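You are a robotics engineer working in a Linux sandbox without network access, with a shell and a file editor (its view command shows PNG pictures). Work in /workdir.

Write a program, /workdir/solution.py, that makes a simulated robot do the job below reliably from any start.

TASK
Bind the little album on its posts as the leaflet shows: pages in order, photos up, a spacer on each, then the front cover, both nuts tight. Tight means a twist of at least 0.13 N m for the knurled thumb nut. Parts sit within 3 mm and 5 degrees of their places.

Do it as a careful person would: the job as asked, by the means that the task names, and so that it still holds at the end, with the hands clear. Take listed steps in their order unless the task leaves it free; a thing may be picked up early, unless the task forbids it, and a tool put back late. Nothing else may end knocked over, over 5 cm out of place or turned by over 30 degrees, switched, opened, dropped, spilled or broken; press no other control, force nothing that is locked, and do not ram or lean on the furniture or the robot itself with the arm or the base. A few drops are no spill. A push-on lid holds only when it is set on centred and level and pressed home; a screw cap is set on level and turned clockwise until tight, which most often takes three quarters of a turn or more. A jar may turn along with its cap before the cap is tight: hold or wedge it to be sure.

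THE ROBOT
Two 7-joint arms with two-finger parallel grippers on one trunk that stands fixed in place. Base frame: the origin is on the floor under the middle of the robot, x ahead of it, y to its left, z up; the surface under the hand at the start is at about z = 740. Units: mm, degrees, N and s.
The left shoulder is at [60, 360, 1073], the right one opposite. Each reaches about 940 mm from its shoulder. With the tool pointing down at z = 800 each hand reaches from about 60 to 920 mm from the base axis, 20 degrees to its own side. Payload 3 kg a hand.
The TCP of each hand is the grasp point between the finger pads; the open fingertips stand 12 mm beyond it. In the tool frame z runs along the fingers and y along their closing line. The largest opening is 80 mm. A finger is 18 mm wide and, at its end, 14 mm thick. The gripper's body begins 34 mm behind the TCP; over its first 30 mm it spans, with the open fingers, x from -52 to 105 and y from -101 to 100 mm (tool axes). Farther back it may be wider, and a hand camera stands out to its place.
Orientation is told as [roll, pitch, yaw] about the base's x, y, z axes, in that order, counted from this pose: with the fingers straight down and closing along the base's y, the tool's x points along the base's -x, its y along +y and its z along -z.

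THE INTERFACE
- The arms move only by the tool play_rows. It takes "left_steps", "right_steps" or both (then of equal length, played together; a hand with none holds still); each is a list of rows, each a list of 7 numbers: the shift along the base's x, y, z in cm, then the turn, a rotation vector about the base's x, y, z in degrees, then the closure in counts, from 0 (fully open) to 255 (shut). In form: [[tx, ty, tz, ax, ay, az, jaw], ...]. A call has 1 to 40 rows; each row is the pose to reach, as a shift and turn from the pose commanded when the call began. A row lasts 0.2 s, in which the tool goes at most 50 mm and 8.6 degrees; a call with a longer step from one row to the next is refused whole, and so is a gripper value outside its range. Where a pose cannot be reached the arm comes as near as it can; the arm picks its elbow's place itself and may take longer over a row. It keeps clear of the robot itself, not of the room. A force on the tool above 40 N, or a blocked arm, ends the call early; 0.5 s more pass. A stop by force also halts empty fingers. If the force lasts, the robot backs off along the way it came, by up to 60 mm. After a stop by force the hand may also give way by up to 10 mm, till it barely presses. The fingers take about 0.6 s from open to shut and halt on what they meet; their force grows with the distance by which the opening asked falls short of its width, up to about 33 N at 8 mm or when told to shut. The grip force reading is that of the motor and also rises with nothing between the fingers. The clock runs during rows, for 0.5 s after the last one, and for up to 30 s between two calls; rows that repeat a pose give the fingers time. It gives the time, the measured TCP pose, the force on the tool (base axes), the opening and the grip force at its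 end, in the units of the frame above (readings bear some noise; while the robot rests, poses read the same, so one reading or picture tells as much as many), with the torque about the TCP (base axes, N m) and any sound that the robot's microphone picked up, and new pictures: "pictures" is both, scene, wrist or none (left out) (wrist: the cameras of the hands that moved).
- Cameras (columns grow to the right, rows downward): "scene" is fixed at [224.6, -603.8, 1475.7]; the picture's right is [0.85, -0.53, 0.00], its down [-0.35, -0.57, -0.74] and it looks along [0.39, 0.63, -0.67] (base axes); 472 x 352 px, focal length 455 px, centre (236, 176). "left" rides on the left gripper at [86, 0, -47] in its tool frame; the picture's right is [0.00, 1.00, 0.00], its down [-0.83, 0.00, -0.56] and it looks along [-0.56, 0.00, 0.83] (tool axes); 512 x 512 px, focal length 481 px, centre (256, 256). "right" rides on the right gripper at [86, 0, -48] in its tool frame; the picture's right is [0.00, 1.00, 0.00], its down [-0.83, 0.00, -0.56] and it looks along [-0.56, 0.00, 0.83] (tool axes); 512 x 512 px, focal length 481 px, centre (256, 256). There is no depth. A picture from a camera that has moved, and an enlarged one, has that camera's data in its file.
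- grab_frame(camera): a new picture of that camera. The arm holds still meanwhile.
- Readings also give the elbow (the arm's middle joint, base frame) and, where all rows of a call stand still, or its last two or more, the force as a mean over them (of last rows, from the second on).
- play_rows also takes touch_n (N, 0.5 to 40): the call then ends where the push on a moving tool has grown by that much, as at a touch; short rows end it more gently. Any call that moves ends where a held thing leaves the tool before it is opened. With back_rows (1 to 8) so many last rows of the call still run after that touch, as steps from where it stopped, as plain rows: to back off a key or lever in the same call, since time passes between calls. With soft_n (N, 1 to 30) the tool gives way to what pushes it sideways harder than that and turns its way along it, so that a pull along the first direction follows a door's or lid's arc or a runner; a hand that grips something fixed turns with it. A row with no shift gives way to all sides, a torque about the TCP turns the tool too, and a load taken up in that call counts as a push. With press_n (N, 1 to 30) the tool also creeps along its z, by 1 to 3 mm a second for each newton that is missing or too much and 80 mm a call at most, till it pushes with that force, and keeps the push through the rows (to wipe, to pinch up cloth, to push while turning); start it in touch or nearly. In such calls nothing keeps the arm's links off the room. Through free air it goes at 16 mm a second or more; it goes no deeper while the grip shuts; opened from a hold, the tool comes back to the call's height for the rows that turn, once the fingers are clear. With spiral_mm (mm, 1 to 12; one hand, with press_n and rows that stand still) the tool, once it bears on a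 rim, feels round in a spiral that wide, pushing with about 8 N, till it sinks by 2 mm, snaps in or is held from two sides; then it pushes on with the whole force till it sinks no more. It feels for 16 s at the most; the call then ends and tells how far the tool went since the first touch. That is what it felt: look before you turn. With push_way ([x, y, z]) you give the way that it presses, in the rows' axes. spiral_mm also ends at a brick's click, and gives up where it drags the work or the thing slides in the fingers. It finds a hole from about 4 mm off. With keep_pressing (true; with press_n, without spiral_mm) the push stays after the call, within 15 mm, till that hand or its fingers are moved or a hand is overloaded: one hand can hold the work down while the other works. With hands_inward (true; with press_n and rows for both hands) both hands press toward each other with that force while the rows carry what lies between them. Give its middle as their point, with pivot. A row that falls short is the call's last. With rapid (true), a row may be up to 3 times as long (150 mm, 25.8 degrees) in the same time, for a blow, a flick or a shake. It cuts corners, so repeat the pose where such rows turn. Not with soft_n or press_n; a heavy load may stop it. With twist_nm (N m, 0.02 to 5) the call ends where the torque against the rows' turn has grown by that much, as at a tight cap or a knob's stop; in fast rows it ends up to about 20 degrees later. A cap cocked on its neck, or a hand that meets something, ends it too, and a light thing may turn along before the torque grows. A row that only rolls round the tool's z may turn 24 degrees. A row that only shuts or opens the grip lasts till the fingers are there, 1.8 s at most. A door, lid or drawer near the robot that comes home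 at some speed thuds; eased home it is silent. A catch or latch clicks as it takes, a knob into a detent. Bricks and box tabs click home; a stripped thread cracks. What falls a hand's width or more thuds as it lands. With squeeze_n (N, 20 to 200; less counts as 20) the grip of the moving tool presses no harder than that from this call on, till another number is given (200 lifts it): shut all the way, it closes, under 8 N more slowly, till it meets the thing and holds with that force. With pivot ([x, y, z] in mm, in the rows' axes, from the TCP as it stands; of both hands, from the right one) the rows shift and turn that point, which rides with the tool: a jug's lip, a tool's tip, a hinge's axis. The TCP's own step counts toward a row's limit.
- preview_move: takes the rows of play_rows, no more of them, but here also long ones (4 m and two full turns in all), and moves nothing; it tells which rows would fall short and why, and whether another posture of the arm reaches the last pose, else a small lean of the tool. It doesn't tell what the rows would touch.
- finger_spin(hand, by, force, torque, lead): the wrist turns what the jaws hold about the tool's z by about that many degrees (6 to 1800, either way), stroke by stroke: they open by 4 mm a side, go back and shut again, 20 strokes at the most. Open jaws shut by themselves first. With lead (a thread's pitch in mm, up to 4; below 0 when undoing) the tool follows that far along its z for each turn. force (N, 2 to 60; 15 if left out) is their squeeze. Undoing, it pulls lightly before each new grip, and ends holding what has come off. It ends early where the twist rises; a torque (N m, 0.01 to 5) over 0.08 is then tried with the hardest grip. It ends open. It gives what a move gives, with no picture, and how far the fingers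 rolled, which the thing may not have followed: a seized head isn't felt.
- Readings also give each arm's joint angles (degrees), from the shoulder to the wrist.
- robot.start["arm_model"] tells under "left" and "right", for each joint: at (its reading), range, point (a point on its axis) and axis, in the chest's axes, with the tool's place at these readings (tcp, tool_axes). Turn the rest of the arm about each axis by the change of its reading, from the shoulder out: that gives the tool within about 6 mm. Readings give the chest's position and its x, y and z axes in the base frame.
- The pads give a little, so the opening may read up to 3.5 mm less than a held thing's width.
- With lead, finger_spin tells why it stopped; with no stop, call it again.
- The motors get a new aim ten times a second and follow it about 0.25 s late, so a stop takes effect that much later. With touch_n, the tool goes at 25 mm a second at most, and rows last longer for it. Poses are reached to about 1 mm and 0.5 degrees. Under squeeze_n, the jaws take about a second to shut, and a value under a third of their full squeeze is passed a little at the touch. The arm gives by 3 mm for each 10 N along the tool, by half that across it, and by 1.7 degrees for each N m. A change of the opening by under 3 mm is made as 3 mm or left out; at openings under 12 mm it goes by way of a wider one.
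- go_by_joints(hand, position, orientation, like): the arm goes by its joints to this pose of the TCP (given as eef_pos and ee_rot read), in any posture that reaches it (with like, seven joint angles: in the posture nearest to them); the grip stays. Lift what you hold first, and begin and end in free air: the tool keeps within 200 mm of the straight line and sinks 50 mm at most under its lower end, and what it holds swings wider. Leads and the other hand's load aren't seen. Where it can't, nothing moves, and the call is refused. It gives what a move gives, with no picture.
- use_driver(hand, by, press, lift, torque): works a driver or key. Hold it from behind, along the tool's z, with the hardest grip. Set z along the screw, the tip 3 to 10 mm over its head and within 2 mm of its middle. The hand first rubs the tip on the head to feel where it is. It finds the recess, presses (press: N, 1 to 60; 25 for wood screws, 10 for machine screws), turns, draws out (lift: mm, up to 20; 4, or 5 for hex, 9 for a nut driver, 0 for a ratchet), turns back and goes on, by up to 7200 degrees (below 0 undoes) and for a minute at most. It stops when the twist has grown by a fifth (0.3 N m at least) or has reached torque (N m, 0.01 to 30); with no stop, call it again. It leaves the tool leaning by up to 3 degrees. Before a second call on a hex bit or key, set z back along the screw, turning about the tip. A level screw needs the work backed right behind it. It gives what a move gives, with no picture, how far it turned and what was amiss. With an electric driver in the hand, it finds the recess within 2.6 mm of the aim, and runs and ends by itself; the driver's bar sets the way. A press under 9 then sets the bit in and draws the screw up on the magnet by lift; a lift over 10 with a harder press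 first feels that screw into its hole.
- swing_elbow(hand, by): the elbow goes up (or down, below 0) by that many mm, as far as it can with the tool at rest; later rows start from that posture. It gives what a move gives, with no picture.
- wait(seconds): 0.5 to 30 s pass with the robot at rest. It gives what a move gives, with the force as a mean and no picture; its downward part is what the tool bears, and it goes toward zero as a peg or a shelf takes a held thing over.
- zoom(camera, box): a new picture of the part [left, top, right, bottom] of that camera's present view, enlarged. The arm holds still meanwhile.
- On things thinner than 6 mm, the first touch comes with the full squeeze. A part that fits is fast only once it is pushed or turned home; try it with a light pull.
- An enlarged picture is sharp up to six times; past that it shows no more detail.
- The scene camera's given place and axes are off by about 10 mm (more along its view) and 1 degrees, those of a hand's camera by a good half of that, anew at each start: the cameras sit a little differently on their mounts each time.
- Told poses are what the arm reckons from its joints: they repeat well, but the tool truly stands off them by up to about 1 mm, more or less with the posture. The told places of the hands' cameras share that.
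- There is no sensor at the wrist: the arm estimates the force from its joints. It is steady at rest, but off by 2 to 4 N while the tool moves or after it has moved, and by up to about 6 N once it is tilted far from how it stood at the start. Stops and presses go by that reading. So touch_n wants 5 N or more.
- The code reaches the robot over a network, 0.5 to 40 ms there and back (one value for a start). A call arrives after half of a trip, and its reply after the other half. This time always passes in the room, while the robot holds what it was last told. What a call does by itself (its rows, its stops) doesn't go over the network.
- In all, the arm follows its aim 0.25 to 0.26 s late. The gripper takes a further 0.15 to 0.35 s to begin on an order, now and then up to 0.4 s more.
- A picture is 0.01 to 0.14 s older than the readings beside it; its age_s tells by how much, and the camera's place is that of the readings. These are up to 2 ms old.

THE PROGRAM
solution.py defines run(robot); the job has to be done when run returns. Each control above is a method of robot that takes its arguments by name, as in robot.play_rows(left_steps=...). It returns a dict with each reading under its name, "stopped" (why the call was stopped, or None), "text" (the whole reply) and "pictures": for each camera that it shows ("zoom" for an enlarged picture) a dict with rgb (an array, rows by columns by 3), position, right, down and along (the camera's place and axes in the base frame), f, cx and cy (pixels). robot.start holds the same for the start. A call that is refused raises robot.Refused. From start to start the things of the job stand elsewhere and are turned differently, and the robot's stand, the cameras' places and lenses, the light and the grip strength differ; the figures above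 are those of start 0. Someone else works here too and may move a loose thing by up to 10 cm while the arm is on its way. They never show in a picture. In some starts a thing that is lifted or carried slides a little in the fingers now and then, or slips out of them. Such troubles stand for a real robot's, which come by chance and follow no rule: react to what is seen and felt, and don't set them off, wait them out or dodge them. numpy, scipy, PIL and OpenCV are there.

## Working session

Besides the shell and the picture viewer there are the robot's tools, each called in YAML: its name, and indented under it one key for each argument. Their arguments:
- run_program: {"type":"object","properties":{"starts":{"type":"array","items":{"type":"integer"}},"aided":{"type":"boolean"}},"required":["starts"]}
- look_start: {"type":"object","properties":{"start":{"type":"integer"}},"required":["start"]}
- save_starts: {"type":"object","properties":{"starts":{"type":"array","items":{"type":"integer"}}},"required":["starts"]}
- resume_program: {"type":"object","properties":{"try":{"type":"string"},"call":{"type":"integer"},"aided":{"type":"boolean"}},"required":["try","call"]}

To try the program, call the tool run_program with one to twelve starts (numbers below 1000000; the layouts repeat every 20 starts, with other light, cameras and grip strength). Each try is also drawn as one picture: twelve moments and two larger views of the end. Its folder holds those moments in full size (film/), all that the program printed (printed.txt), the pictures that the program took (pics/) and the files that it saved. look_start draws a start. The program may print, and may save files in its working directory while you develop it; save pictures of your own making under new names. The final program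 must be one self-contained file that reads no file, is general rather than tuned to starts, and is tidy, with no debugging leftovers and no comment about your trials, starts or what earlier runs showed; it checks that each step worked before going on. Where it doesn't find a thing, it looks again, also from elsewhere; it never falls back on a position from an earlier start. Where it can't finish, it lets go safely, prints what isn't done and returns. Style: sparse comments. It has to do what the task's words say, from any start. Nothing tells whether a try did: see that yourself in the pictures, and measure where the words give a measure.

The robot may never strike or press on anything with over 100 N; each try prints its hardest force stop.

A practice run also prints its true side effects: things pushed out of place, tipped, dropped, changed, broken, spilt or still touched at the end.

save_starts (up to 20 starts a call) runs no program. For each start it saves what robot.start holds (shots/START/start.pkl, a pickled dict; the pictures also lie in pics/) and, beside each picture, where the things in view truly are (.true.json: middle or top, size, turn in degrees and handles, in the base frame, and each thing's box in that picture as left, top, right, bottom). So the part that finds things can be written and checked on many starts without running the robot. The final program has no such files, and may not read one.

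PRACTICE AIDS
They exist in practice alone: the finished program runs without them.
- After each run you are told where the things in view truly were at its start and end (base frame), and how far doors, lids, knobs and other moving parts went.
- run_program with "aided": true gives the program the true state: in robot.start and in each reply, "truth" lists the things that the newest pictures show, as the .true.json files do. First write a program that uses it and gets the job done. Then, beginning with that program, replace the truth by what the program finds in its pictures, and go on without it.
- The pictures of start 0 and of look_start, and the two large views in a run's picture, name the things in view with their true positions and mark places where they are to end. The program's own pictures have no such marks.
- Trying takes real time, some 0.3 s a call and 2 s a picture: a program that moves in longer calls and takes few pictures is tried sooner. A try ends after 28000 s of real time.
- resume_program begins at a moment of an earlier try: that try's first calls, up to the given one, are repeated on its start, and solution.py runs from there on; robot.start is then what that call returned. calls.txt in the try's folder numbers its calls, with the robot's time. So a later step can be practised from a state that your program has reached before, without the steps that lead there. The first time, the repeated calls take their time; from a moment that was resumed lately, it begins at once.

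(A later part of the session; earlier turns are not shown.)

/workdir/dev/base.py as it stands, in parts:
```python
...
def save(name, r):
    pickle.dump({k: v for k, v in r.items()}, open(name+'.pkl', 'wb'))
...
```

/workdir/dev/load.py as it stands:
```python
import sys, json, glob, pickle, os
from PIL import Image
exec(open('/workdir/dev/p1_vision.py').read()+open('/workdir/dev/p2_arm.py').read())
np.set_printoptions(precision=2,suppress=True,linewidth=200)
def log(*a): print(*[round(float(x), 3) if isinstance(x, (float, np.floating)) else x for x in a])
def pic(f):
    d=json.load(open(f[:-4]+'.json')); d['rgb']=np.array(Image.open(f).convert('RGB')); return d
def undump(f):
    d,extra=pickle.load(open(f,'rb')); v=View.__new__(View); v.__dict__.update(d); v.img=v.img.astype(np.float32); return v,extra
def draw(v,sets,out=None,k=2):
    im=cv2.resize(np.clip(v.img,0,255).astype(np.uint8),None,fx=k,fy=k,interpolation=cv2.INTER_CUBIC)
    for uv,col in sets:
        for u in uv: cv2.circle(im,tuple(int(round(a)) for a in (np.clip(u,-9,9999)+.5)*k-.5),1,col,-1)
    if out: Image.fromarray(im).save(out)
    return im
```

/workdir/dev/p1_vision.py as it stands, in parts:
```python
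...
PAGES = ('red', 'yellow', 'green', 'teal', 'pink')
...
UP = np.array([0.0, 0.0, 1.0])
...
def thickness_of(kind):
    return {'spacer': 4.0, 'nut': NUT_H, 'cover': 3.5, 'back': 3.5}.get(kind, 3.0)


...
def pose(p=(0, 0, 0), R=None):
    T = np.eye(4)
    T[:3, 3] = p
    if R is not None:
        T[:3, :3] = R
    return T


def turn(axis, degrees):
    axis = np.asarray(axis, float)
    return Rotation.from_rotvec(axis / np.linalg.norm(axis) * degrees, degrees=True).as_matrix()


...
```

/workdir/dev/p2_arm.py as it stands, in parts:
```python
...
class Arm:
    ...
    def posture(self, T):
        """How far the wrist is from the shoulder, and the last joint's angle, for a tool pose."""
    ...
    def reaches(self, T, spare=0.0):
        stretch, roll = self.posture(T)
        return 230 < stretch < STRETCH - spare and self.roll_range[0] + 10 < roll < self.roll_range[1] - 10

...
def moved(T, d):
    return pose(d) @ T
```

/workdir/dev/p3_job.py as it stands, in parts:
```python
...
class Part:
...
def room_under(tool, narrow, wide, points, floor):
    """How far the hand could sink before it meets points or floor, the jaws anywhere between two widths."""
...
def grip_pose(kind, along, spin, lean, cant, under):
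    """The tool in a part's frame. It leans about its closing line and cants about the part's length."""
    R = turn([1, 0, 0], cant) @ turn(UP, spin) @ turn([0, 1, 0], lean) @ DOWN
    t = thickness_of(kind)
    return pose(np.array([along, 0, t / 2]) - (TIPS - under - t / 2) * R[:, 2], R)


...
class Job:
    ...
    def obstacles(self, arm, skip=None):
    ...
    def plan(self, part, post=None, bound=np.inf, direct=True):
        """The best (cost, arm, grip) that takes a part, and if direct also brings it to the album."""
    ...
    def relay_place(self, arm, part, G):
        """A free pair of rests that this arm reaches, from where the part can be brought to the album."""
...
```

View /workdir/runs/009_start2/film.png

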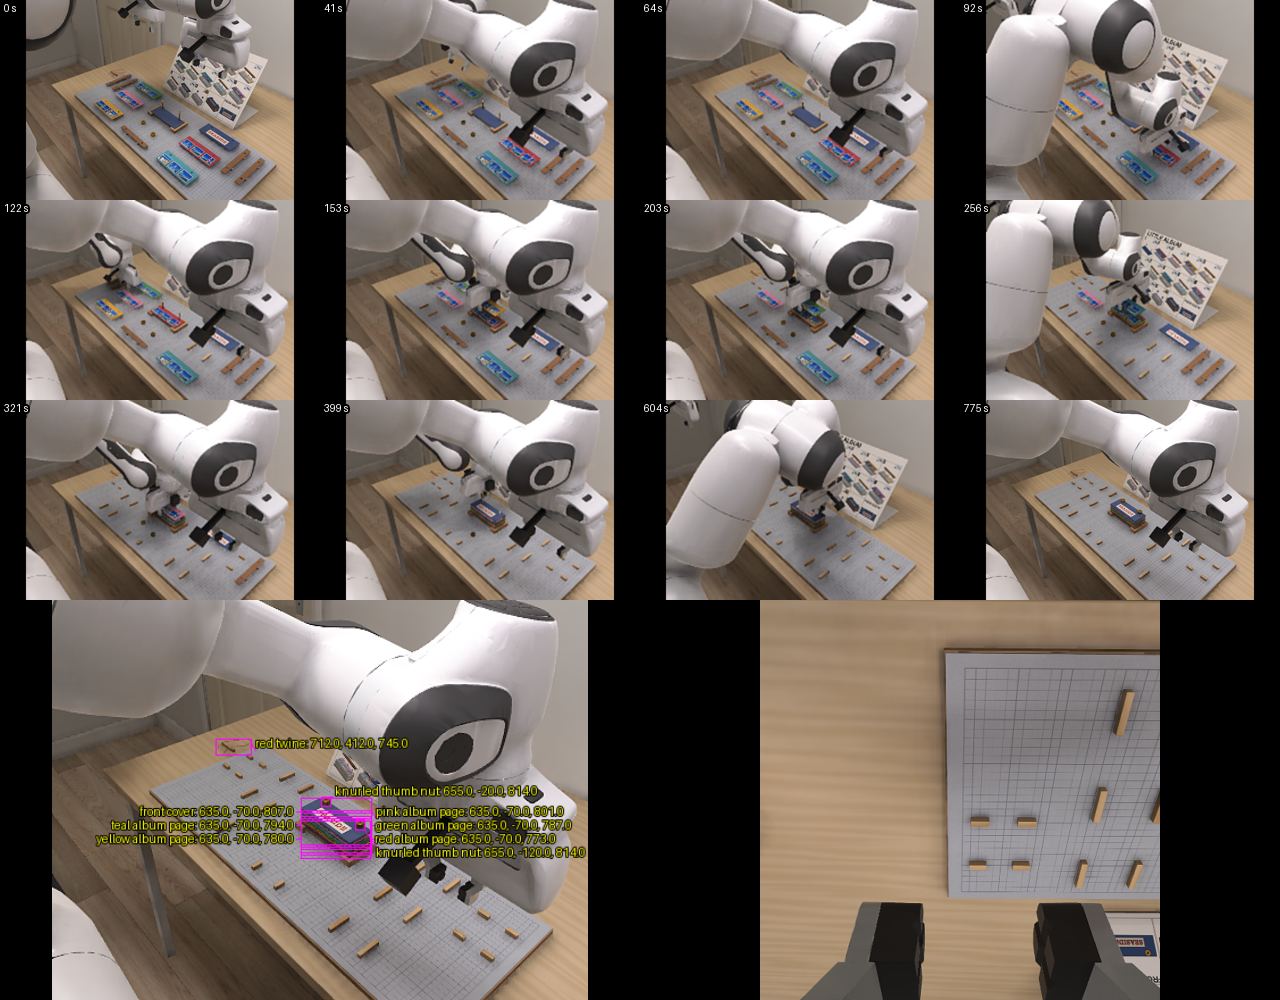

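```bash
cd /workdir && python3 - <<'E'
exec(open('dev/load.py').read())
v,e=undump('runs/009_start2/v004_leaflet.pkl')
Image.fromarray(draw(v,[],k=2)).save('/tmp/l.png')
E
cat runs/009_start7/log.txt | cut -c1-200 | head -60; cat shots/7/pics/*scene.true.json | head -c 2500
```

```text
[1][2][3]parts [('back', 788, -71), ('teal', 640, -278), ('red', 750, -283), ('spacer', 813, -453), ('spacer', 813, -396), ('spacer', 799, 306), ('yellow', 644, 145), ('spacer', 800, 252), ('spacer', 
[4]  leaflet red 0.04 0.01 -0.43
  leaflet yellow 0.03 0.01 -0.44
  leaflet green 0.04 0.02 -0.68
  leaflet teal 0.05 0.02 -0.7
  leaflet pink 0.04 0.02 -0.72
calib left [  1.41  -0.16 -13.01  -0.22  -0.03   0.3 ] [0.47 0.63 0.32] 0.15 10 753.66
[5][6][7]album left [785.18 -68.96 765.52] -90.33 0.81
calib right [-1.47 -3.92  6.18  0.1  -0.13 -0.13] [0.4  0.51 0.3 ] 0.14 10 754.2
[8][9][10]album right [785.37 -70.39 766.1 ] -90.56 0.7
red right  1.15 [0. 0. 4.] [ 0.  0. -1.] t 88.7
[11]  loc red [ 745.08 -280.01  764.66] -90.62 0.11 0.93
[12]  loc red [ 745.03 -280.34  764.74] -90.58 0.36 0.96
[13]  held [ 0.23 -0.45  0.39 -1.09  0.47 -0.14] 0.96 56.9
[14]  held [ 0.05  0.01  0.14 -0.3   0.02 -0.04] 0.81 56.9
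  home 0 0.4
[15]  held [-0.03 -0.01 -0.07  0.09  0.01  0.03] 0.76 56.9
  enter None 0.05 12.35 [-0.6  0.8  1.3]
  down None 12.74 [0.5 1.  1.6]
[16]  seat [-0.07 -0.19  0.62 -0.09  0.22 -0.15] 0.89
spacer right  1.47 [-17.   0.   4.] [ 0.  0. -1.] t 110.9
[17]  loc spacer [ 805.11 -394.8   763.79] -0.67 0.4 0.98
spacer right  1.47 [-17.   0.   4.] [ 0.  0. -1.] t 117.7
[18]  loc spacer [ 804.94 -394.98  763.82] -0.61 0.2 0.98
[19]  loc spacer [ 804.82 -395.24  763.65] -0.63 0.45 0.95
[20]  held [-0.01  0.01  0.35  0.14  0.34 -0.04] 1.0 17.2
[21]  held [ 0.03  0.05 -0.37  0.05  0.29 -0.03] 0.98 17.2
  home 3 0.37
[22]  held [-0.04 -0.05  0.21  0.09 -0.15 -0.11] 0.81 17.2
  enter None 0.34 13.75 [ 0.6 -0.7  0.9]
  down None 13.72 [-0.1 -0.2  1.4]
[23]  seat [ 0.81 -0.01  0.07 -0.   -0.15 -0.1 ] 0.83
yellow right  1.67 [0. 0. 4.] [ 0.  0. -1.] t 147.2
[24]  loc yellow [635.19 139.75 764.49] -90.66 0.21 1.0
yellow right  1.57 [0. 0. 4.] [ 0.  0. -1.] t 149.9
[25]  loc yellow [635.51 139.95 764.31] -90.66 0.35 1.0
[26]  loc yellow [635.63 139.39 764.69] -90.6 0.33 0.98
[27]  held [-0.19 -0.12  0.5  -0.89  0.7  -0.08] 0.99 56.9
[28]  held [-0.01  0.07 -0.47  0.16 -0.32 -0.05] 0.87 56.9
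  home 0 0.42
[29]  held [ 0.03 -0.15  0.43 -0.16  0.31  0.07] 0.78 56.9
  enter None 0.65 9.82 [ 1.1 -0.1  1.8]
  down None 9.78 [ 1.2 -1.9  1.8]
[30]  seat [-0.32 -0.34  0.7   0.07  0.32  0.03] 0.9
spacer right  1.48 [-17.   0.   4.] [ 0.  0. -1.] t 170.4
[31]  loc spacer [ 805.   -449.85  763.68] -0.66 0.31 0.96
spacer right  1.47 [-17.   0.   4.] [ 0.  0. -1.] t 176.7
[32]  loc spacer [ 805.24 -450.04  763.8 ] -0.65 0.39 0.98
[33]  loc spacer [ 804.71 -450.11  764.23] -0.63 0.18 0.97
[34]  held [-0.11  0.83 -0.55  0.04  0.77 -0.15] 1.0 16.8
[35]  held [ 0.03  0.03 -0.17 -0.03  0.11 -0.06] 0.98 16.8
  home 2 0.42
[36]  held [ 0.04 -0.06  0.41 -0.05 -0.36 -0.12] 0.78 16.8
  enter None 0.72 12.75 [ 0.9 -0.2  3.2]
  down None 12.9 [1.1 0.  0.6]
[37]  seat [ 1.06  0.06  0.22 -0.02 -0.46 -0.24] 0.87
FAIL the green page is out of reach
{"time_s": 0.0, "things": [{"name": "red album page", "centre": [745.0, -280.0, 767.0], "size": [148.0, 58.0, 7.0], "yaw": -90.0, "tilt": 0, "foot_top_z": [764.0, 771.0], "box": [239, 235, 294, 283]}, {"name": "spacer strip", "centre": [805.0, 255.0, 766.0], "size": [148.0, 18.0, 4.0], "yaw": 0.0, "tilt": 0, "foot_top_z": [764.0, 768.0], "box": [180, 146, 227, 158]}, {"name": "yellow album page", "centre": [635.0, 140.0, 767.0], "size": [148.0, 58.0, 7.0], "yaw": -90.0, "tilt": 0, "foot_top_z": [764.0, 771.0], "box": [145, 166, 180, 196]}, {"name": "spacer strip", "centre": [805.0, 310.0, 766.0], "size": [148.0, 18.0, 4.0], "yaw": 0.0, "tilt": 0, "foot_top_z": [764.0, 768.0], "box": [175, 139, 220, 150]}, {"name": "green album page", "centre": [855.0, 140.0, 767.0], "size": [148.0, 58.0, 7.0], "yaw": -90.0, "tilt": 0, "foot_top_z": [764.0, 771.0], "box": [215, 152, 253, 178]}, {"name": "spacer strip", "centre": [805.0, -395.0, 766.0], "size":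 [148.0, 18.0, 4.0], "yaw": 0.0, "tilt": 0, "foot_top_z": [764.0, 768.0], "box": [283, 269, 350, 297]}, {"name": "teal album page", "centre": [635.0, -280.0, 767.0], "size": [148.0, 58.0, 7.0], "yaw": -90.0, "tilt": 0, "foot_top_z": [764.0, 771.0], "box": [194, 248, 246, 299]}, {"name": "spacer strip", "centre": [805.0, -450.0, 766.0], "size": [148.0, 18.0, 4.0], "yaw": 0.0, "tilt": 0, "foot_top_z": [764.0, 768.0], "box": [297, 286, 366, 315]}, {"name": "pink album page", "centre": [745.0, 140.0, 767.0], "size": [148.0, 58.0, 7.0], "yaw": -90.0, "tilt": 0, "foot_top_z": [764.0, 771.0], "box": [181, 159, 218, 187]}, {"name": "spacer strip", "centre": [615.0, -70.0, 766.0], "size": [148.0, 18.0, 4.0], "yaw": -90.0, "tilt": 0, "foot_top_z": [764.0, 768.0], "box": [166, 205, 192, 239]}, {"name": "front cover", "centre": [855.0, -280.0, 766.0], "size": [148.0, 58.0, 4.0], "yaw": -90.0, "tilt": 0, "foot_top_z": [764.0, 768.0], "box": [282, 223, 338, 268]}, {"name": "knurled thumb nut", "centre": [680.0, -35.0, 759.0], "size": [18.0, 18.0, 11.0], "yaw": -90.0, "tilt": 0, "foot_top_z": [754.0, 765.0], "box": [195, 206, 202, 214]}, {"name": "knurled thumb nut", "centre": [679.0, -95.0, 759.0], "size": [18.0, 18.0, 11.0], "yaw": -105.0, "tilt": 0, "foot_top_z": [754.0, 765.0], "box": [203, 219, 211, 226]}, {"name": "grey project board", "centre": [745.0, -70.0, 755.0], "size": [840.0, 330.0, 30.0], "yaw": -90.0, "tilt": 0, "foot_top_z": [740.0, 769.0], "box": [126, 138, 388, 352]}, {"name": "back cover", "centre": [785.0, -70.0,
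```

View /tmp/l.png

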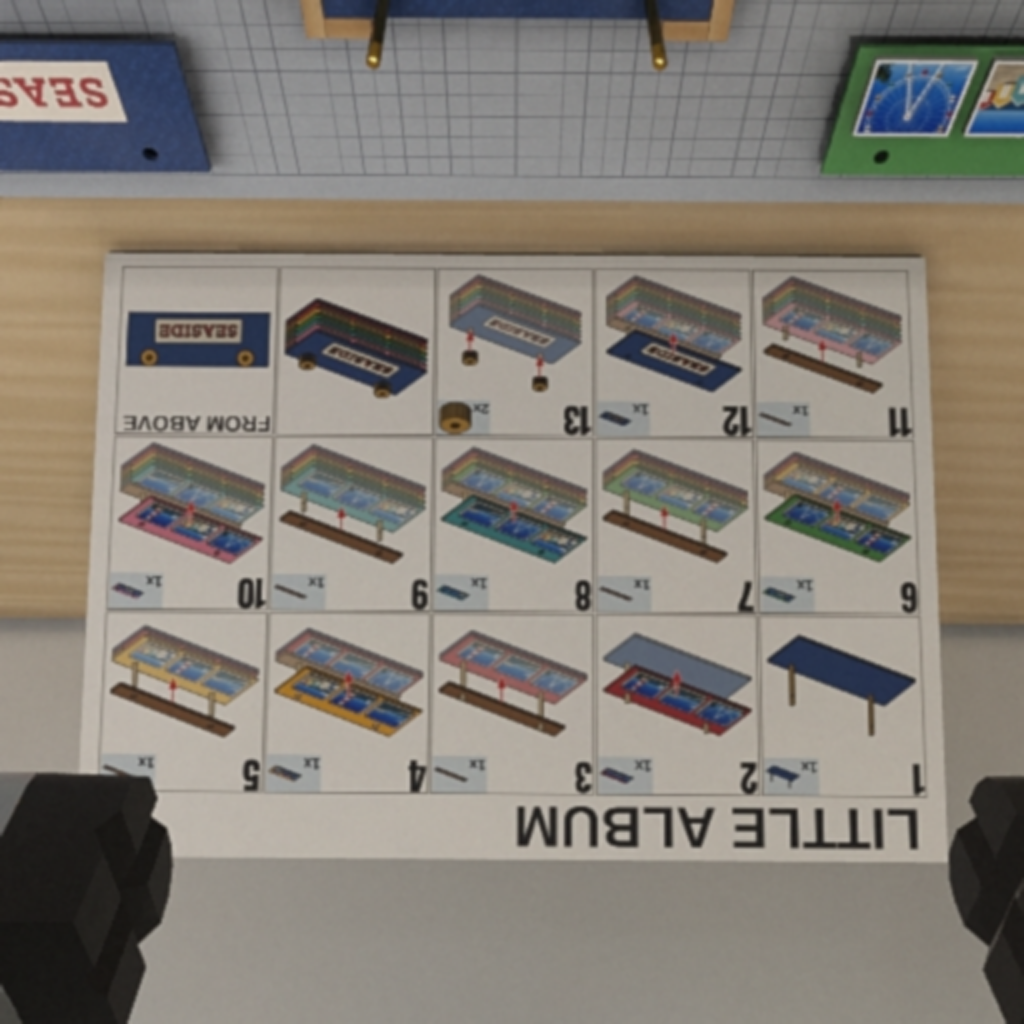

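```bash
cd /workdir && cat > dev/plan_test.py <<'E'
import sys, json, pickle, glob, time
exec(open('/workdir/dev/p1_vision.py').read()+open('/workdir/dev/p2_arm.py').read()+open('/workdir/dev/p3_job.py').read())
np.set_printoptions(precision=1,suppress=True,linewidth=200)
def log(*a): pass
KIND={'red album page':'red','yellow album page':'yellow','green album page':'green','teal album page':'teal','pink album page':'pink','spacer strip':'spacer','front cover':'cover','back cover':'back','knurled thumb nut':'nut'}
class R:
    class Refused(Exception): pass
def make(k):
    r=R(); r.start=pickle.load(open(f'/workdir/shots/{k}/start.pkl','rb'))
    job=Job(r)
    things=json.load(open(glob.glob(f'/workdir/shots/{k}/pics/*scene.true.json')[0]))['things']
    b=[t for t in things if 'board' in t['name']][0]['centre']
    off={'red':[(0,-210)],'teal':[(-110,-210)],'cover':[(110,-210)],'yellow':[(-110,210)],'pink':[(0,210)],'green':[(110,210)],'spacer':[(-130,0),(60,325),(60,380),(60,-325),(60,-380)],'nut':[(-65,35),(-65,-35)]}
    for kind,ps in off.items():
        for p in ps:
            job.parts.append(Part(kind,pose([b[0]+p[0],b[1]+p[1],754 if kind=='nut' else 764],turn(UP,0 if abs(p[1])>300 else -90))))
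    job.album=pose([b[0]+40,b[1],766],turn(UP,-90))
    for a in job.arms: a.album=job.album
    job.rests=[Part(p.kind,p.T) for p in job.parts if p.kind!='nut']
    return job,b
def desc(G):
    return f'p{G[:3,3]} z{G[:3,2]*57.3}'
if __name__=='__main__':
  for k in map(int,sys.argv[1:]):
    job,b=make(k); print('layout',k,b, job.arms[0].shoulder)
    for kind,post in [(x,None) for p in PAGES for x in (p,'spacer')]+[('cover',None),('nut',-50),('nut',50)]:
        t=time.time()
        parts=[p for p in job.parts if p.kind==kind]
        (cost,arm,G),part=min(((job.plan(p,post),p) for p in parts),key=lambda p:p[0][0])
        note=''
        if arm is None:
            (cost,arm,G),part=min(((job.plan(p,direct=False),p) for p in parts),key=lambda p:p[0][0])
            place=None if arm is None else job.relay_place(arm,part,G)
            note='RELAY %s'%(None if place is None else place[:2,3])
        if arm is None or cost>3 or note: print('  ',kind,part.T[:2,3],arm and arm.hand,round(cost,1),arm and desc(G),note,round(time.time()-t,1))
        job.parts.remove(part); job.height+=thickness_of(kind)*(kind!='nut')
E
python3 dev/plan_test.py 1 4 6 7 12 5 8 11 14 15 19 9
```

```text
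layout 1 [745.0, -170.0, 755.0] [  59.9 -360.  1073.1]
   green [855.  40.] None inf None RELAY None 2.5
   spacer [805. 210.] left 0.1 p[0. 0. 4.] z[  0.    0.  -57.3] RELAY [635.  40.] 3.3
   spacer [805. 155.] left 0.2 p[0. 0. 4.] z[  0.    0.  -57.3] RELAY [635.  40.] 1.7
   cover [ 855. -380.] right 3.5 p[ 0.  -0.2  6. ] z[  0.    2.5 -57.2]  0.3
layout 4 [695.0, -170.0, 755.0] [  59.9 -360.  1073. ]
   green [805.  40.] left 9.7 p[-59.4   0.    5.8] z[ 17.7   0.  -54.5]  1.4
   spacer [755. 155.] right 6.2 p[-54.8   0.    5.9] z[ 11.9  -0.  -56. ]  2.2
   spacer [755. 210.] right 13.5 p[-57.5  -0.6   9.2] z[ 25.1   4.5 -51.3]  1.5
layout 6 [745.0, -20.0, 755.0] [  59.9 -360.1 1073. ]
   spacer [ 805. -345.] right 4.7 p[-18.2   0.    5.8] z[ 17.7   0.  -54.5]  3.6
   spacer [ 805. -400.] right 4.7 p[-18.2   0.    5.8] z[ 17.7   0.  -54.5]  3.1
   green [855. 190.] left 7.4 p[-0.7 -0.6  7.9] z[  6.    5.  -56.8]  1.0
   spacer [615. -20.] right 5.0 p[ 0.8 -0.2  5.9] z[-11.9   2.4 -56. ]  2.7
   spacer [805. 305.] left 7.9 p[-18.2  -0.5   7.8] z[ 11.9   4.9 -55.8]  2.0
   pink [745. 190.] left 3.8 p[-30.3   0.    4. ] z[  6.   0. -57.]  0.8
   spacer [805. 360.] left 7.9 p[-18.2  -0.5   7.8] z[ 11.9   4.9 -55.8]  1.0
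   cover [ 855. -230.] right 4.8 p[15.4 -0.2  6. ] z[ -6.    2.5 -56.9]  0.3
layout 7 [745.0, -70.0, 755.0] [  60.  -359.9 1073. ]
   green [855. 140.] left 11.4 p[-31.8  -0.7   9.8] z[ 11.9   4.9 -55.8]  1.2
   spacer [805. 310.] left 12.4 p[-55.9  -0.5   7.7] z[ 17.7   4.7 -54.3]  2.7
   pink [745. 140.] left 7.9 p[-46.4   0.    5.8] z[ 17.7   0.  -54.5]  1.7
   spacer [805. 255.] left 13.8 p[-56.5  -0.7   9.6] z[ 17.7   4.7 -54.3]  1.3
   cover [ 855. -280.] right 3.6 p[ 0.  -0.2  6. ] z[  0.    2.5 -57.2]  0.1
layout 12 [645.0, -170.0, 755.0] [  60.  -360.  1073.1]
   spacer [705. 155.] right 3.7 p[-54.   0.   4.] z[  0.    0.  -57.3]  0.8
   spacer [705. 210.] left 5.1 p[-18.2   0.    5.8] z[ 17.7   0.  -54.5]  0.6
layout 5 [695.0, -70.0, 755.0] [  59.9 -360.  1073.1]
   spacer [755. 255.] left 4.0 p[-17.8   0.    5.9] z[ 11.9   0.  -56. ]  1.1
   spacer [755. 310.] left 3.7 p[-0.8  0.   5.9] z[ 11.9   0.  -56. ]  0.5
layout 8 [695.0, -70.0, 755.0] [  60.  -359.9 1072.9]
   spacer [755. 255.] left 4.0 p[-17.8   0.    5.9] z[ 11.9   0.  -56. ]  1.1
   spacer [755. 310.] left 3.7 p[-0.8  0.   5.9] z[ 11.9   0.  -56. ]  0.5Traceback (most recent call last):
  File "/workdir/dev/plan_test.py", line 25, in <module>
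    job,b=make(k); print('layout',k,b, job.arms[0].shoulder)
          ~~~~^^^
  File "/workdir/dev/plan_test.py", line 12, in make
    b=[t for t in things if 'board' in t['name']][0]['centre']
      ~~~~~~~~~~~~~~~~~~~~~~~~~~~~~~~~~~~~~~~~~~~^^^
IndexError: list index out of range
```

```bash
cd /workdir && cat dev/t5.py | head -50; cat runs/012_start2/solution.py; tail -5 runs/012_start2/calls.txt | cut -c1-300
```

```text
import sys; exec(open('dev/p1_vision.py').read()+open('dev/p2_arm.py').read())
import pickle, itertools
np.set_printoptions(precision=2,suppress=True,linewidth=200)
class R: pass
r=R(); r.start=pickle.load(open('shots/2/start.pkl','rb'))
A={h:Arm(r,h) for h in SIDE}
def grip(kind,g,flip,lam,mu,psi):
    Rm=turn([1,0,0],mu)@turn(UP,psi)@turn([0,1,0],lam)@turn(UP,flip)@DOWN
    return pose(np.array([g,0,1.5])-8*Rm[:,2],Rm)
def cands(kind):
    out=[]
    for g in ([0,19,-19,52,-52] if kind=='spacer' else [0,15,-15,30,-30,45,-45,55,-55]):
      for flip in (0,180):
        for lam in (0,6,-6,12,-12,18,-18):
          for mu in (0,3,-3,5,-5):
            for psi in (0,15,-15,25,-25):
              G=grip(kind,g,flip,lam,mu,psi)
              seen=74-g*G[0,0]
              cost=abs(g)*.03+abs(lam)*.12+abs(mu)*.4+abs(psi)*.2+max(0,50-seen)*.08
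              out.append((cost,g,flip,lam,mu,psi,G))
    return sorted(out,key=lambda c:c[0])
C={k:cands(k) for k in ('spacer','page')}
for bx,by in [(745,-170),(745,-70),(745,-20),(695,-170),(695,-70),(695,-20),(695,30),(645,30),(645,-120),(645,-170),(545,30),(545,-120)]:
    print('---',bx,by)
    for n,dx,dy,yaw in [('red',0,-210,-90),('yel',-110,210,-90),('green',110,210,-90),('teal',-110,-210,-90),('pink',0,210,-90),('cover',110,-210,-90),('sp0',-130,0,-90),('spR1',60,-325,0),('spR2',60,-380,0),('spL1',60,325,0),('spL2',60,380,0)]:
        kind='spacer' if n.startswith('sp') else 'page'
        T=pose([bx+dx,by+dy,764],turn(UP,yaw)); best=[]
        for h,a in A.items():
            for c in C[kind]:
                if c[5]==0 and a.reaches(T@c[6]):
                    ok=[f for f in ((0,180) if kind=='spacer' else (0,)) if a.reaches(pose([bx+(60 if kind=='spacer' else 40),by,770],turn(UP,-90+f))@c[6])]
                    if ok: best.append((round(c[0],1),h,c[1:6])); break
        s='direct '+str(min(best)) if best else ''
        if not best or min(best)[0]>2:
            b2=[]
            for h,a in A.items():
                for c in C[kind]:
                    if a.reaches(T@c[6]): b2.append((round(c[0],1),h,c[1:6])); break
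            s+=' pick '+str(min(b2) if b2 else None)
        if 'pick' in s or min(best)[0]>0: print(n,s)
import numpy as np
def run(robot):
    def nut():
        r=robot.grab_frame(camera='right')
        return [t['yaw'] for t in r['truth'] if 'nut' in t['name'] and t['centre'][1]<-100][0]
    def rows(a,jaw,n=1,hold=0,**k):
        return robot.play_rows(right_steps=[[0,0,0,0,0,-a*min(1,(i+1)/n),jaw] for i in range(n+hold)],**k)
    print('rest',[robot.wait(seconds=.5)['right_torque'][2] for _ in range(8)])
    D=[];B=[]
    rows(0,160,hold=3); rows(25,160,n=5)
    for rep in range(3):
        rows(0,255,hold=5); rows(-70,255,n=14,hold=1); y0=nut(); r=rows(0,255); a0=r['right_ee_rot'][2]
        for i in range(110):
            r=rows(1,255); D.append((y0+r['right_ee_rot'][2]-a0,r['right_torque'][2]))
        print(y0,nut(),r['right_grip_force'],r['right_width'],'hold',np.mean([robot.wait(seconds=.5)['right_torque'][2] for _ in range(12)]).round(3))
        rows(0,160,hold=3); rows(-40-20,160,n=10)
        for i in range(20): B.append(rows(1,160)['right_torque'][2])
    D=np.array(D); print('base',np.mean(B).round(3),np.std(B).round(3))
    for a in range(10,-110,-10):
        s=(D[:,0]<a)&(D[:,0]>=a-10)
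        if s.any(): print(a-5,s.sum(),D[s,1].mean().round(3),end=' | ')
787 1121.2 s play_rows
788 1121.9 s play_rows
789 1122.6 s play_rows
790 1123.3 s play_rows
791 1124.0 s play_rows
```

```bash
cd /workdir && sed -i "s/    b=\[t for t in things if 'board' in t\['name'\]\]\[0\]\['centre'\]/    b=LAY[k%20]/" dev/plan_test.py && sed -i "s/^class R:/LAY=[(645,30),(745,-170),(595,-70),(545,-70),(695,-170),(695,-70),(745,-20),(745,-70),(695,-70),(545,-120),(645,-120),(695,-20),(645,-170),(595,-20),(695,30),(695,-20),(545,-70),(645,-20),(545,-70),(545,30)]\nclass R:/" dev/plan_test.py && cat > /tmp/a.py <<'E'
exec(open('/workdir/dev/plan_test.py').read().split("if __name__")[0])
job,b=make(1); arm=job.arms[1]
part=[p for p in job.parts if p.kind=='green'][0]
pts=job.obstacles(arm,part)
res=[]
for along in (-15,-30,-45,-58):
  for lean in (0,6,12,18,22,26):
    for cant in (0,2.5,4,5,6.5):
      for skew in (0,10,15,20,25):
        for spin in (0,180):
          bias=max(0,(76-(58/np.cos(np.radians(skew))+18*np.tan(np.radians(skew))))/2)
          best=None
          for sl in (1,-1):
           for sc in (1,-1):
            for ss in (1,-1):
              G=grip_pose('green',along,spin+ss*skew,sl*lean,sc*cant,4)
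              T=part.T@G; y=T[:3,1]*np.sign(-T[0,1]); T=moved(T,bias*y)
              s,roll=arm.posture(T)
              if best is None or s<best[0]: best=(s,roll,T)
          s,roll,T=best
          if s<714 and arm.reaches(T,-5):
              room=room_under(T,62,80,pts,754)
              res.append((round(0.03*-along+.12*lean+.5*cant+.2*skew,1),along,lean,cant,skew,spin,round(bias,1),round(s),round(roll),round(room,1)))
for r in sorted(res)[:40]: print(r)
E
python3 /tmp/a.py; grep -h -i "reach" runs/00[3-7]*/printed.txt | cut -c1-260 | head -20
```

```text
(7.2, -58, 18, 6.5, 0, 0, np.float64(9.0), 712, -87, np.float64(-10.2))
(7.2, -58, 18, 6.5, 0, 180, np.float64(9.0), 712, 93, np.float64(-4.4))
(7.4, -58, 26, 5, 0, 0, np.float64(9.0), 714, -93, np.float64(-23.6))
(7.4, -58, 26, 5, 0, 180, np.float64(9.0), 714, 87, np.float64(-3.8))
(7.6, -58, 22, 2.5, 10, 0, np.float64(7.0), 713, -79, np.float64(-9.6))
(7.6, -58, 22, 2.5, 10, 180, np.float64(7.0), 713, 101, np.float64(-0.7))
(7.6, -58, 22, 6.5, 0, 0, np.float64(9.0), 711, -91, np.float64(-18.9))
(7.6, -58, 22, 6.5, 0, 180, np.float64(9.0), 711, 89, np.float64(-5.1))
(7.7, -45, 26, 2.5, 10, 0, np.float64(7.0), 713, -82, np.float64(-16.2))
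(7.7, -45, 26, 2.5, 10, 180, np.float64(7.0), 713, 98, np.float64(-2.2))
(7.7, -45, 26, 6.5, 0, 0, np.float64(9.0), 713, -94, np.float64(-27.2))
(7.7, -45, 26, 6.5, 0, 180, np.float64(9.0), 713, 86, np.float64(-8.0))
(7.9, -58, 18, 4, 10, 0, np.float64(7.0), 713, -76, np.float64(-2.5))
(7.9, -58, 18, 4, 10, 180, np.float64(7.0), 713, 104, np.float64(-1.7))
(7.9, -58, 26, 0, 15, 0, np.float64(5.6), 712, -77, np.float64(-14.3))
(7.9, -58, 26, 0, 15, 180, np.float64(5.6), 712, 103, np.float64(1.8))
(8.0, -45, 18, 5, 10, 0, np.float64(7.0), 713, -75, np.float64(-3.4))
(8.0, -45, 18, 5, 10, 180, np.float64(7.0), 713, 105, np.float64(-3.4))
(8.0, -45, 22, 4, 10, 0, np.float64(7.0), 713, -79, np.float64(-7.0))
(8.0, -45, 22, 4, 10, 180, np.float64(7.0), 713, 101, np.float64(-3.1))
(8.0, -30, 26, 4, 10, 0, np.float64(7.0), 713, -82, np.float64(-19.5))
(8.0, -30, 26, 4, 10, 180, np.float64(7.0), 713, 98, np.float64(-5.1))
(8.1, -58, 26, 2.5, 10, 0, np.float64(7.0), 710, -84, np.float64(-20.0))
(8.1, -58, 26, 2.5, 10, 180, np.float64(7.0), 710, 96, np.float64(-1.6))
(8.1, -58, 26, 6.5, 0, 0, np.float64(9.0), 710, -95, np.float64(-26.2))
(8.1, -58, 26, 6.5, 0, 180, np.float64(9.0), 710, 85, np.float64(-5.7))
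(8.2, -45, 22, 2.5, 15, 0, np.float64(5.6), 713, -73, np.float64(-7.4))
(8.2, -45, 22, 2.5, 15, 180, np.float64(5.6), 713, 107, np.float64(-0.9))
(8.3, -30, 18, 6.5, 10, 0, np.float64(7.0), 714, -74, np.float64(-10.4))
(8.3, -30, 18, 6.5, 10, 180, np.float64(7.0), 714, 106, np.float64(-5.2))
(8.3, -30, 26, 2.5, 15, 0, np.float64(5.6), 713, -76, np.float64(-20.5))
(8.3, -30, 26, 2.5, 15, 180, np.float64(5.6), 713, 104, np.float64(-1.6))
(8.4, -58, 12, 6.5, 10, 0, np.float64(7.0), 712, -70, np.float64(-3.6))
(8.4, -58, 18, 5, 10, 0, np.float64(7.0), 710, -77, np.float64(-4.3))
(8.4, -58, 18, 5, 10, 180, np.float64(7.0), 710, 103, np.float64(-3.0))
(8.4, -58, 22, 0, 20, 0, np.float64(3.9), 713, -68, np.float64(-5.3))
(8.4, -58, 22, 4, 10, 0, np.float64(7.0), 709, -81, np.float64(-12.8))
(8.4, -58, 22, 4, 10, 180, np.float64(7.0), 709, 99, np.float64(-2.6))
(8.5, -45, 18, 4, 15, 0, np.float64(5.6), 714, -69, np.float64(-3.6))
(8.5, -45, 22, 5, 10, 0, np.float64(7.0), 710, -80, np.float64(-9.0))
left [855, 100, 769] [0, 0, -90] left hand would fall short: row 1 (row 1: the arm is stretched; short by 44.0 mm and 7.0 degrees; no clear posture reaches the last pose from here) ['stopped', 'text', 'left hand would fall short', 'truth', 'pictures']
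left [855, 100, 769] [0, 0, 90] left hand would fall short: row 1 (row 1: the arm is stretched; short by 44.0 mm and 7.0 degrees; no clear posture reaches the last pose from here) ['stopped', 'text', 'left hand would fall short', 'truth', 'pictures']
left [745, 100, 769] [0, 0, 90] every row is in reach ['stopped', 'text', 'every row is in reach', 'truth', 'pictures']
right [855, -380, 769] [0, 0, 90] every row is in reach ['stopped', 'text', 'every row is in reach', 'truth', 'pictures']
right [855, -380, 769] [0, 0, -90] every row is in reach ['stopped', 'text', 'every row is in reach', 'truth', 'pictures']
right [805, -125, 820] [0, 0, 0] every row is in reach ['stopped', 'text', 'every row is in reach', 'truth', 'pictures']
right hand out of reach, approached as far as the arm can: row 1 (row 1: joint 6, 7 at its end (1 is at the shoulder); short by 30.0 mm and 4.0 degrees)
```

```bash
cd /workdir && python3 - <<'E'
import json,glob,pickle
LAY=[(645,30),(745,-170),(595,-70),(545,-70),(695,-170),(695,-70),(745,-20),(745,-70),(695,-70),(545,-120),(645,-120),(695,-20),(645,-170),(595,-20),(695,30),(695,-20),(545,-70),(645,-20),(545,-70),(545,30)]
names=set()
for k in range(20):
    out={}
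    for f in glob.glob(f'shots/{k}/pics/*.true.json'):
        for t in json.load(open(f))['things']:
            names.add(t['name'])
            if not any(w in t['name'] for w in ('page','spacer','cover','nut','board')): out[t['name']]=(t['centre'][0]-LAY[k][0],t['centre'][1]-LAY[k][1],t['centre'][2],t['size'],t['yaw'])
    print(k,out)
print(names)
s=pickle.load(open('shots/0/start.pkl','rb')); print(s['arm_model']['left']['range'],s['arm_model']['right']['range'])
E
cat runs/007_start0/printed.txt | cut -c1-330 | tail -30
```

```text
side 0 1 [ 0.18  0.06 -0.07 -0.05  0.03 -0.04] [np.float64(0.22), np.float64(0.2)]
side 0 2 [-0.03  0.02  0.22  0.35  0.13 -0.14] [np.float64(0.15), np.float64(0.1)]
side 1 0 [ 0.03  0.09 -0.08  0.15 -0.27 -0.04] [np.float64(0.14), np.float64(0.07)]
side 1 1 [-0.13 -0.49 -0.17 -0.35  0.13  0.06] [np.float64(0.56), np.float64(0.47)]
side 1 2 [-0.02  0.17  0.22  0.05  0.03  0.06] [np.float64(0.13), np.float64(0.22)]
side 2 0 [-0.13 -0.03  0.23  0.05  0.13  0.06] [np.float64(0.17), np.float64(0.16)]
side 2 1 [ 0.13 -0.04 -0.08 -0.05 -0.27  0.06] [np.float64(0.15), np.float64(0.11)]
side 2 2 [-0.27  0.04  0.03 -0.15  0.33 -0.14] [np.float64(0.27), np.float64(0.24)]
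dither 0 0 [ 0.45 -0.16 -0.07 -0.15  0.23  0.16] [np.float64(0.49), np.float64(0.4)]
dither 0 1 [-0.49  0.14  0.42 -0.15 -0.17 -0.14] [np.float64(0.51), np.float64(0.44)]
dither 0 2 [ 0.6   0.28  0.12  0.05 -0.07 -0.04] [np.float64(0.69), np.float64(0.66)]
dither 1 0 [ 0.2  -0.73  0.22  0.05 -0.07  0.26] [np.float64(0.96), np.float64(0.52)]
dither 1 1 [-0.2   0.57  0.02  0.05 -0.07 -0.24] [np.float64(0.8), np.float64(0.38)]
dither 1 2 [ 0.36 -0.06  0.03 -0.15  0.13 -0.14] [np.float64(0.42), np.float64(0.45)]
dither 2 0 [-0.48 -0.64 -0.08 -0.05 -0.17 -0.24] [np.float64(0.59), np.float64(0.94)]
dither 2 1 [-0.37  0.4   0.13  0.25  0.33  0.16] [np.float64(0.5), np.float64(0.69)]
dither 2 2 [ 0.11 -0.01 -0.38 -0.45 -0.17 -0.04] [np.float64(0.13), np.float64(0.14)]
held [-0.78 -3.04  1.87 -0.72 -3.7  -1.41] 0.12 [6.   1.71 2.57 2.93 3.78 2.35] 0.0
[-0.08 -2.9   1.43 -1.22 -3.86 -1.51] [np.float64(1.73), np.float64(4.2)]
3 None [ 0.12 -3.1  -1.17 -1.22 -3.86 -1.51] [np.float64(1.99), np.float64(4.42)] [-0.1 -0.3  0.5]
held [-1.03 -3.56  2.23 -0.87 -3.67 -1.35] 0.13 [2.34 1.7  2.52 2.93 3.54 2.24] 0.0
6 None [-0.21 -3.41 -3.78 -1.38 -3.83 -1.46] [np.float64(2.24), np.float64(4.66)] [-0.1 -0.5  1.1]
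10 None [-0.41 -3.83 -7.57 -1.48 -3.83 -1.45] [np.float64(2.63), np.float64(5.06)] [ 0.  -0.1  1.1]
held [-1.12 -4.91  3.16 -1.26 -3.63 -1.35] 0.11 [6.   1.78 2.54 2.92 3.67 2.4 ] 0.0
20 None [ -0.08  -4.88 -16.3   -1.74  -3.79  -1.46] [np.float64(3.71), np.float64(6.13)] [-0.3 -0.8  1. ]
30 None [ -0.38  -4.98 -27.    -1.74  -3.79  -1.46] [np.float64(3.78), np.float64(6.22)] [-1.6  0.   0.9]
40 None [ -0.48  -4.98 -36.8   -1.74  -3.79  -1.46] [np.float64(3.77), np.float64(6.22)] [-1.5  0.   0.3]
46 None [ -0.28  -5.18 -42.7   -1.74  -3.79  -1.46] [np.float64(3.99), np.float64(6.42)] [-1.8 -0.3 -0.2]
held [-1.12 -4.91  3.16 -1.26 -3.63 -1.35] 0.0 [6. 3. 3. 3. 6. 3.] 0.0
[0. 0. 3. 0. 0. 0.] 0.0 [8. 8. 3. 2. 2. 8.]Traceback (most recent call last):
  File "<stdin>", line 9, in <module>
KeyError: 'size'
```

```bash
cd /workdir && python3 - <<'E'
import json,glob,pickle
LAY=[(645,30),(745,-170),(595,-70),(545,-70),(695,-170),(695,-70),(745,-20),(745,-70),(695,-70),(545,-120),(645,-120),(695,-20),(645,-170),(595,-20),(695,30),(695,-20),(545,-70),(645,-20),(545,-70),(545,30)]
names=set()
for k in range(20):
    out={}
    for f in glob.glob(f'shots/{k}/pics/*.true.json'):
        for t in json.load(open(f))['things']:
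            names.add(t['name'])
            if not any(w in t['name'] for w in ('page','spacer','cover','nut','board','twine')): out[t['name']]={a:b for a,b in t.items() if a not in('name','box')}
    print(k,LAY[k],out)
print(names)
s=pickle.load(open('shots/0/start.pkl','rb')); print(s['arm_model']['left']['range'],s['arm_model']['right']['range'])
E
```

```text
0 (645, 30) {}
1 (745, -170) {}
2 (595, -70) {'album leaflet': {'centre': [894.0, -70.0, 873.0], 'size': [420.0, 193.0, 265.0], 'yaw': -90.0, 'tilt': 0, 'foot_top_z': [740.0, 1005.0]}}
3 (545, -70) {}
4 (695, -170) {}
5 (695, -70) {}
6 (745, -20) {}
7 (745, -70) {}
8 (695, -70) {}
9 (545, -120) {}
10 (645, -120) {}
11 (695, -20) {}
12 (645, -170) {}
13 (595, -20) {'album leaflet': {'centre': [914.0, 31.0, 873.0], 'size': [420.0, 193.0, 265.0], 'yaw': -100.0, 'tilt': 0, 'foot_top_z': [740.0, 1005.0]}}
14 (695, 30) {}
15 (695, -20) {}
16 (545, -70) {}
17 (645, -20) {}
18 (545, -70) {'album leaflet': {'centre': [869.0, -124.0, 873.0], 'size': [420.0, 193.0, 265.0], 'yaw': -84.0, 'tilt': 0, 'foot_top_z': [740.0, 1005.0]}}
19 (545, 30) {'album leaflet': {'centre': [858.0, 1.0, 873.0], 'size': [420.0, 193.0, 265.0], 'yaw': -100.0, 'tilt': 0, 'foot_top_z': [740.0, 1005.0]}}
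{'front cover', 'knurled thumb nut', 'red twine', 'green album page', 'red album page', 'back cover', 'teal album page', 'grey project board', 'pink album page', 'spacer strip', 'yellow album page', 'album leaflet'}
[[-164.0, 164.0], [-99.0, 99.0], [-164.0, 164.0], [6.0, 174.0], [-164.0, 164.0], [-33.0, 179.0], [-209.0, 119.0]] [[-164.0, 164.0], [-99.0, 99.0], [-164.0, 164.0], [6.0, 174.0], [-164.0, 164.0], [-33.0, 179.0], [-209.0, 119.0]]
```

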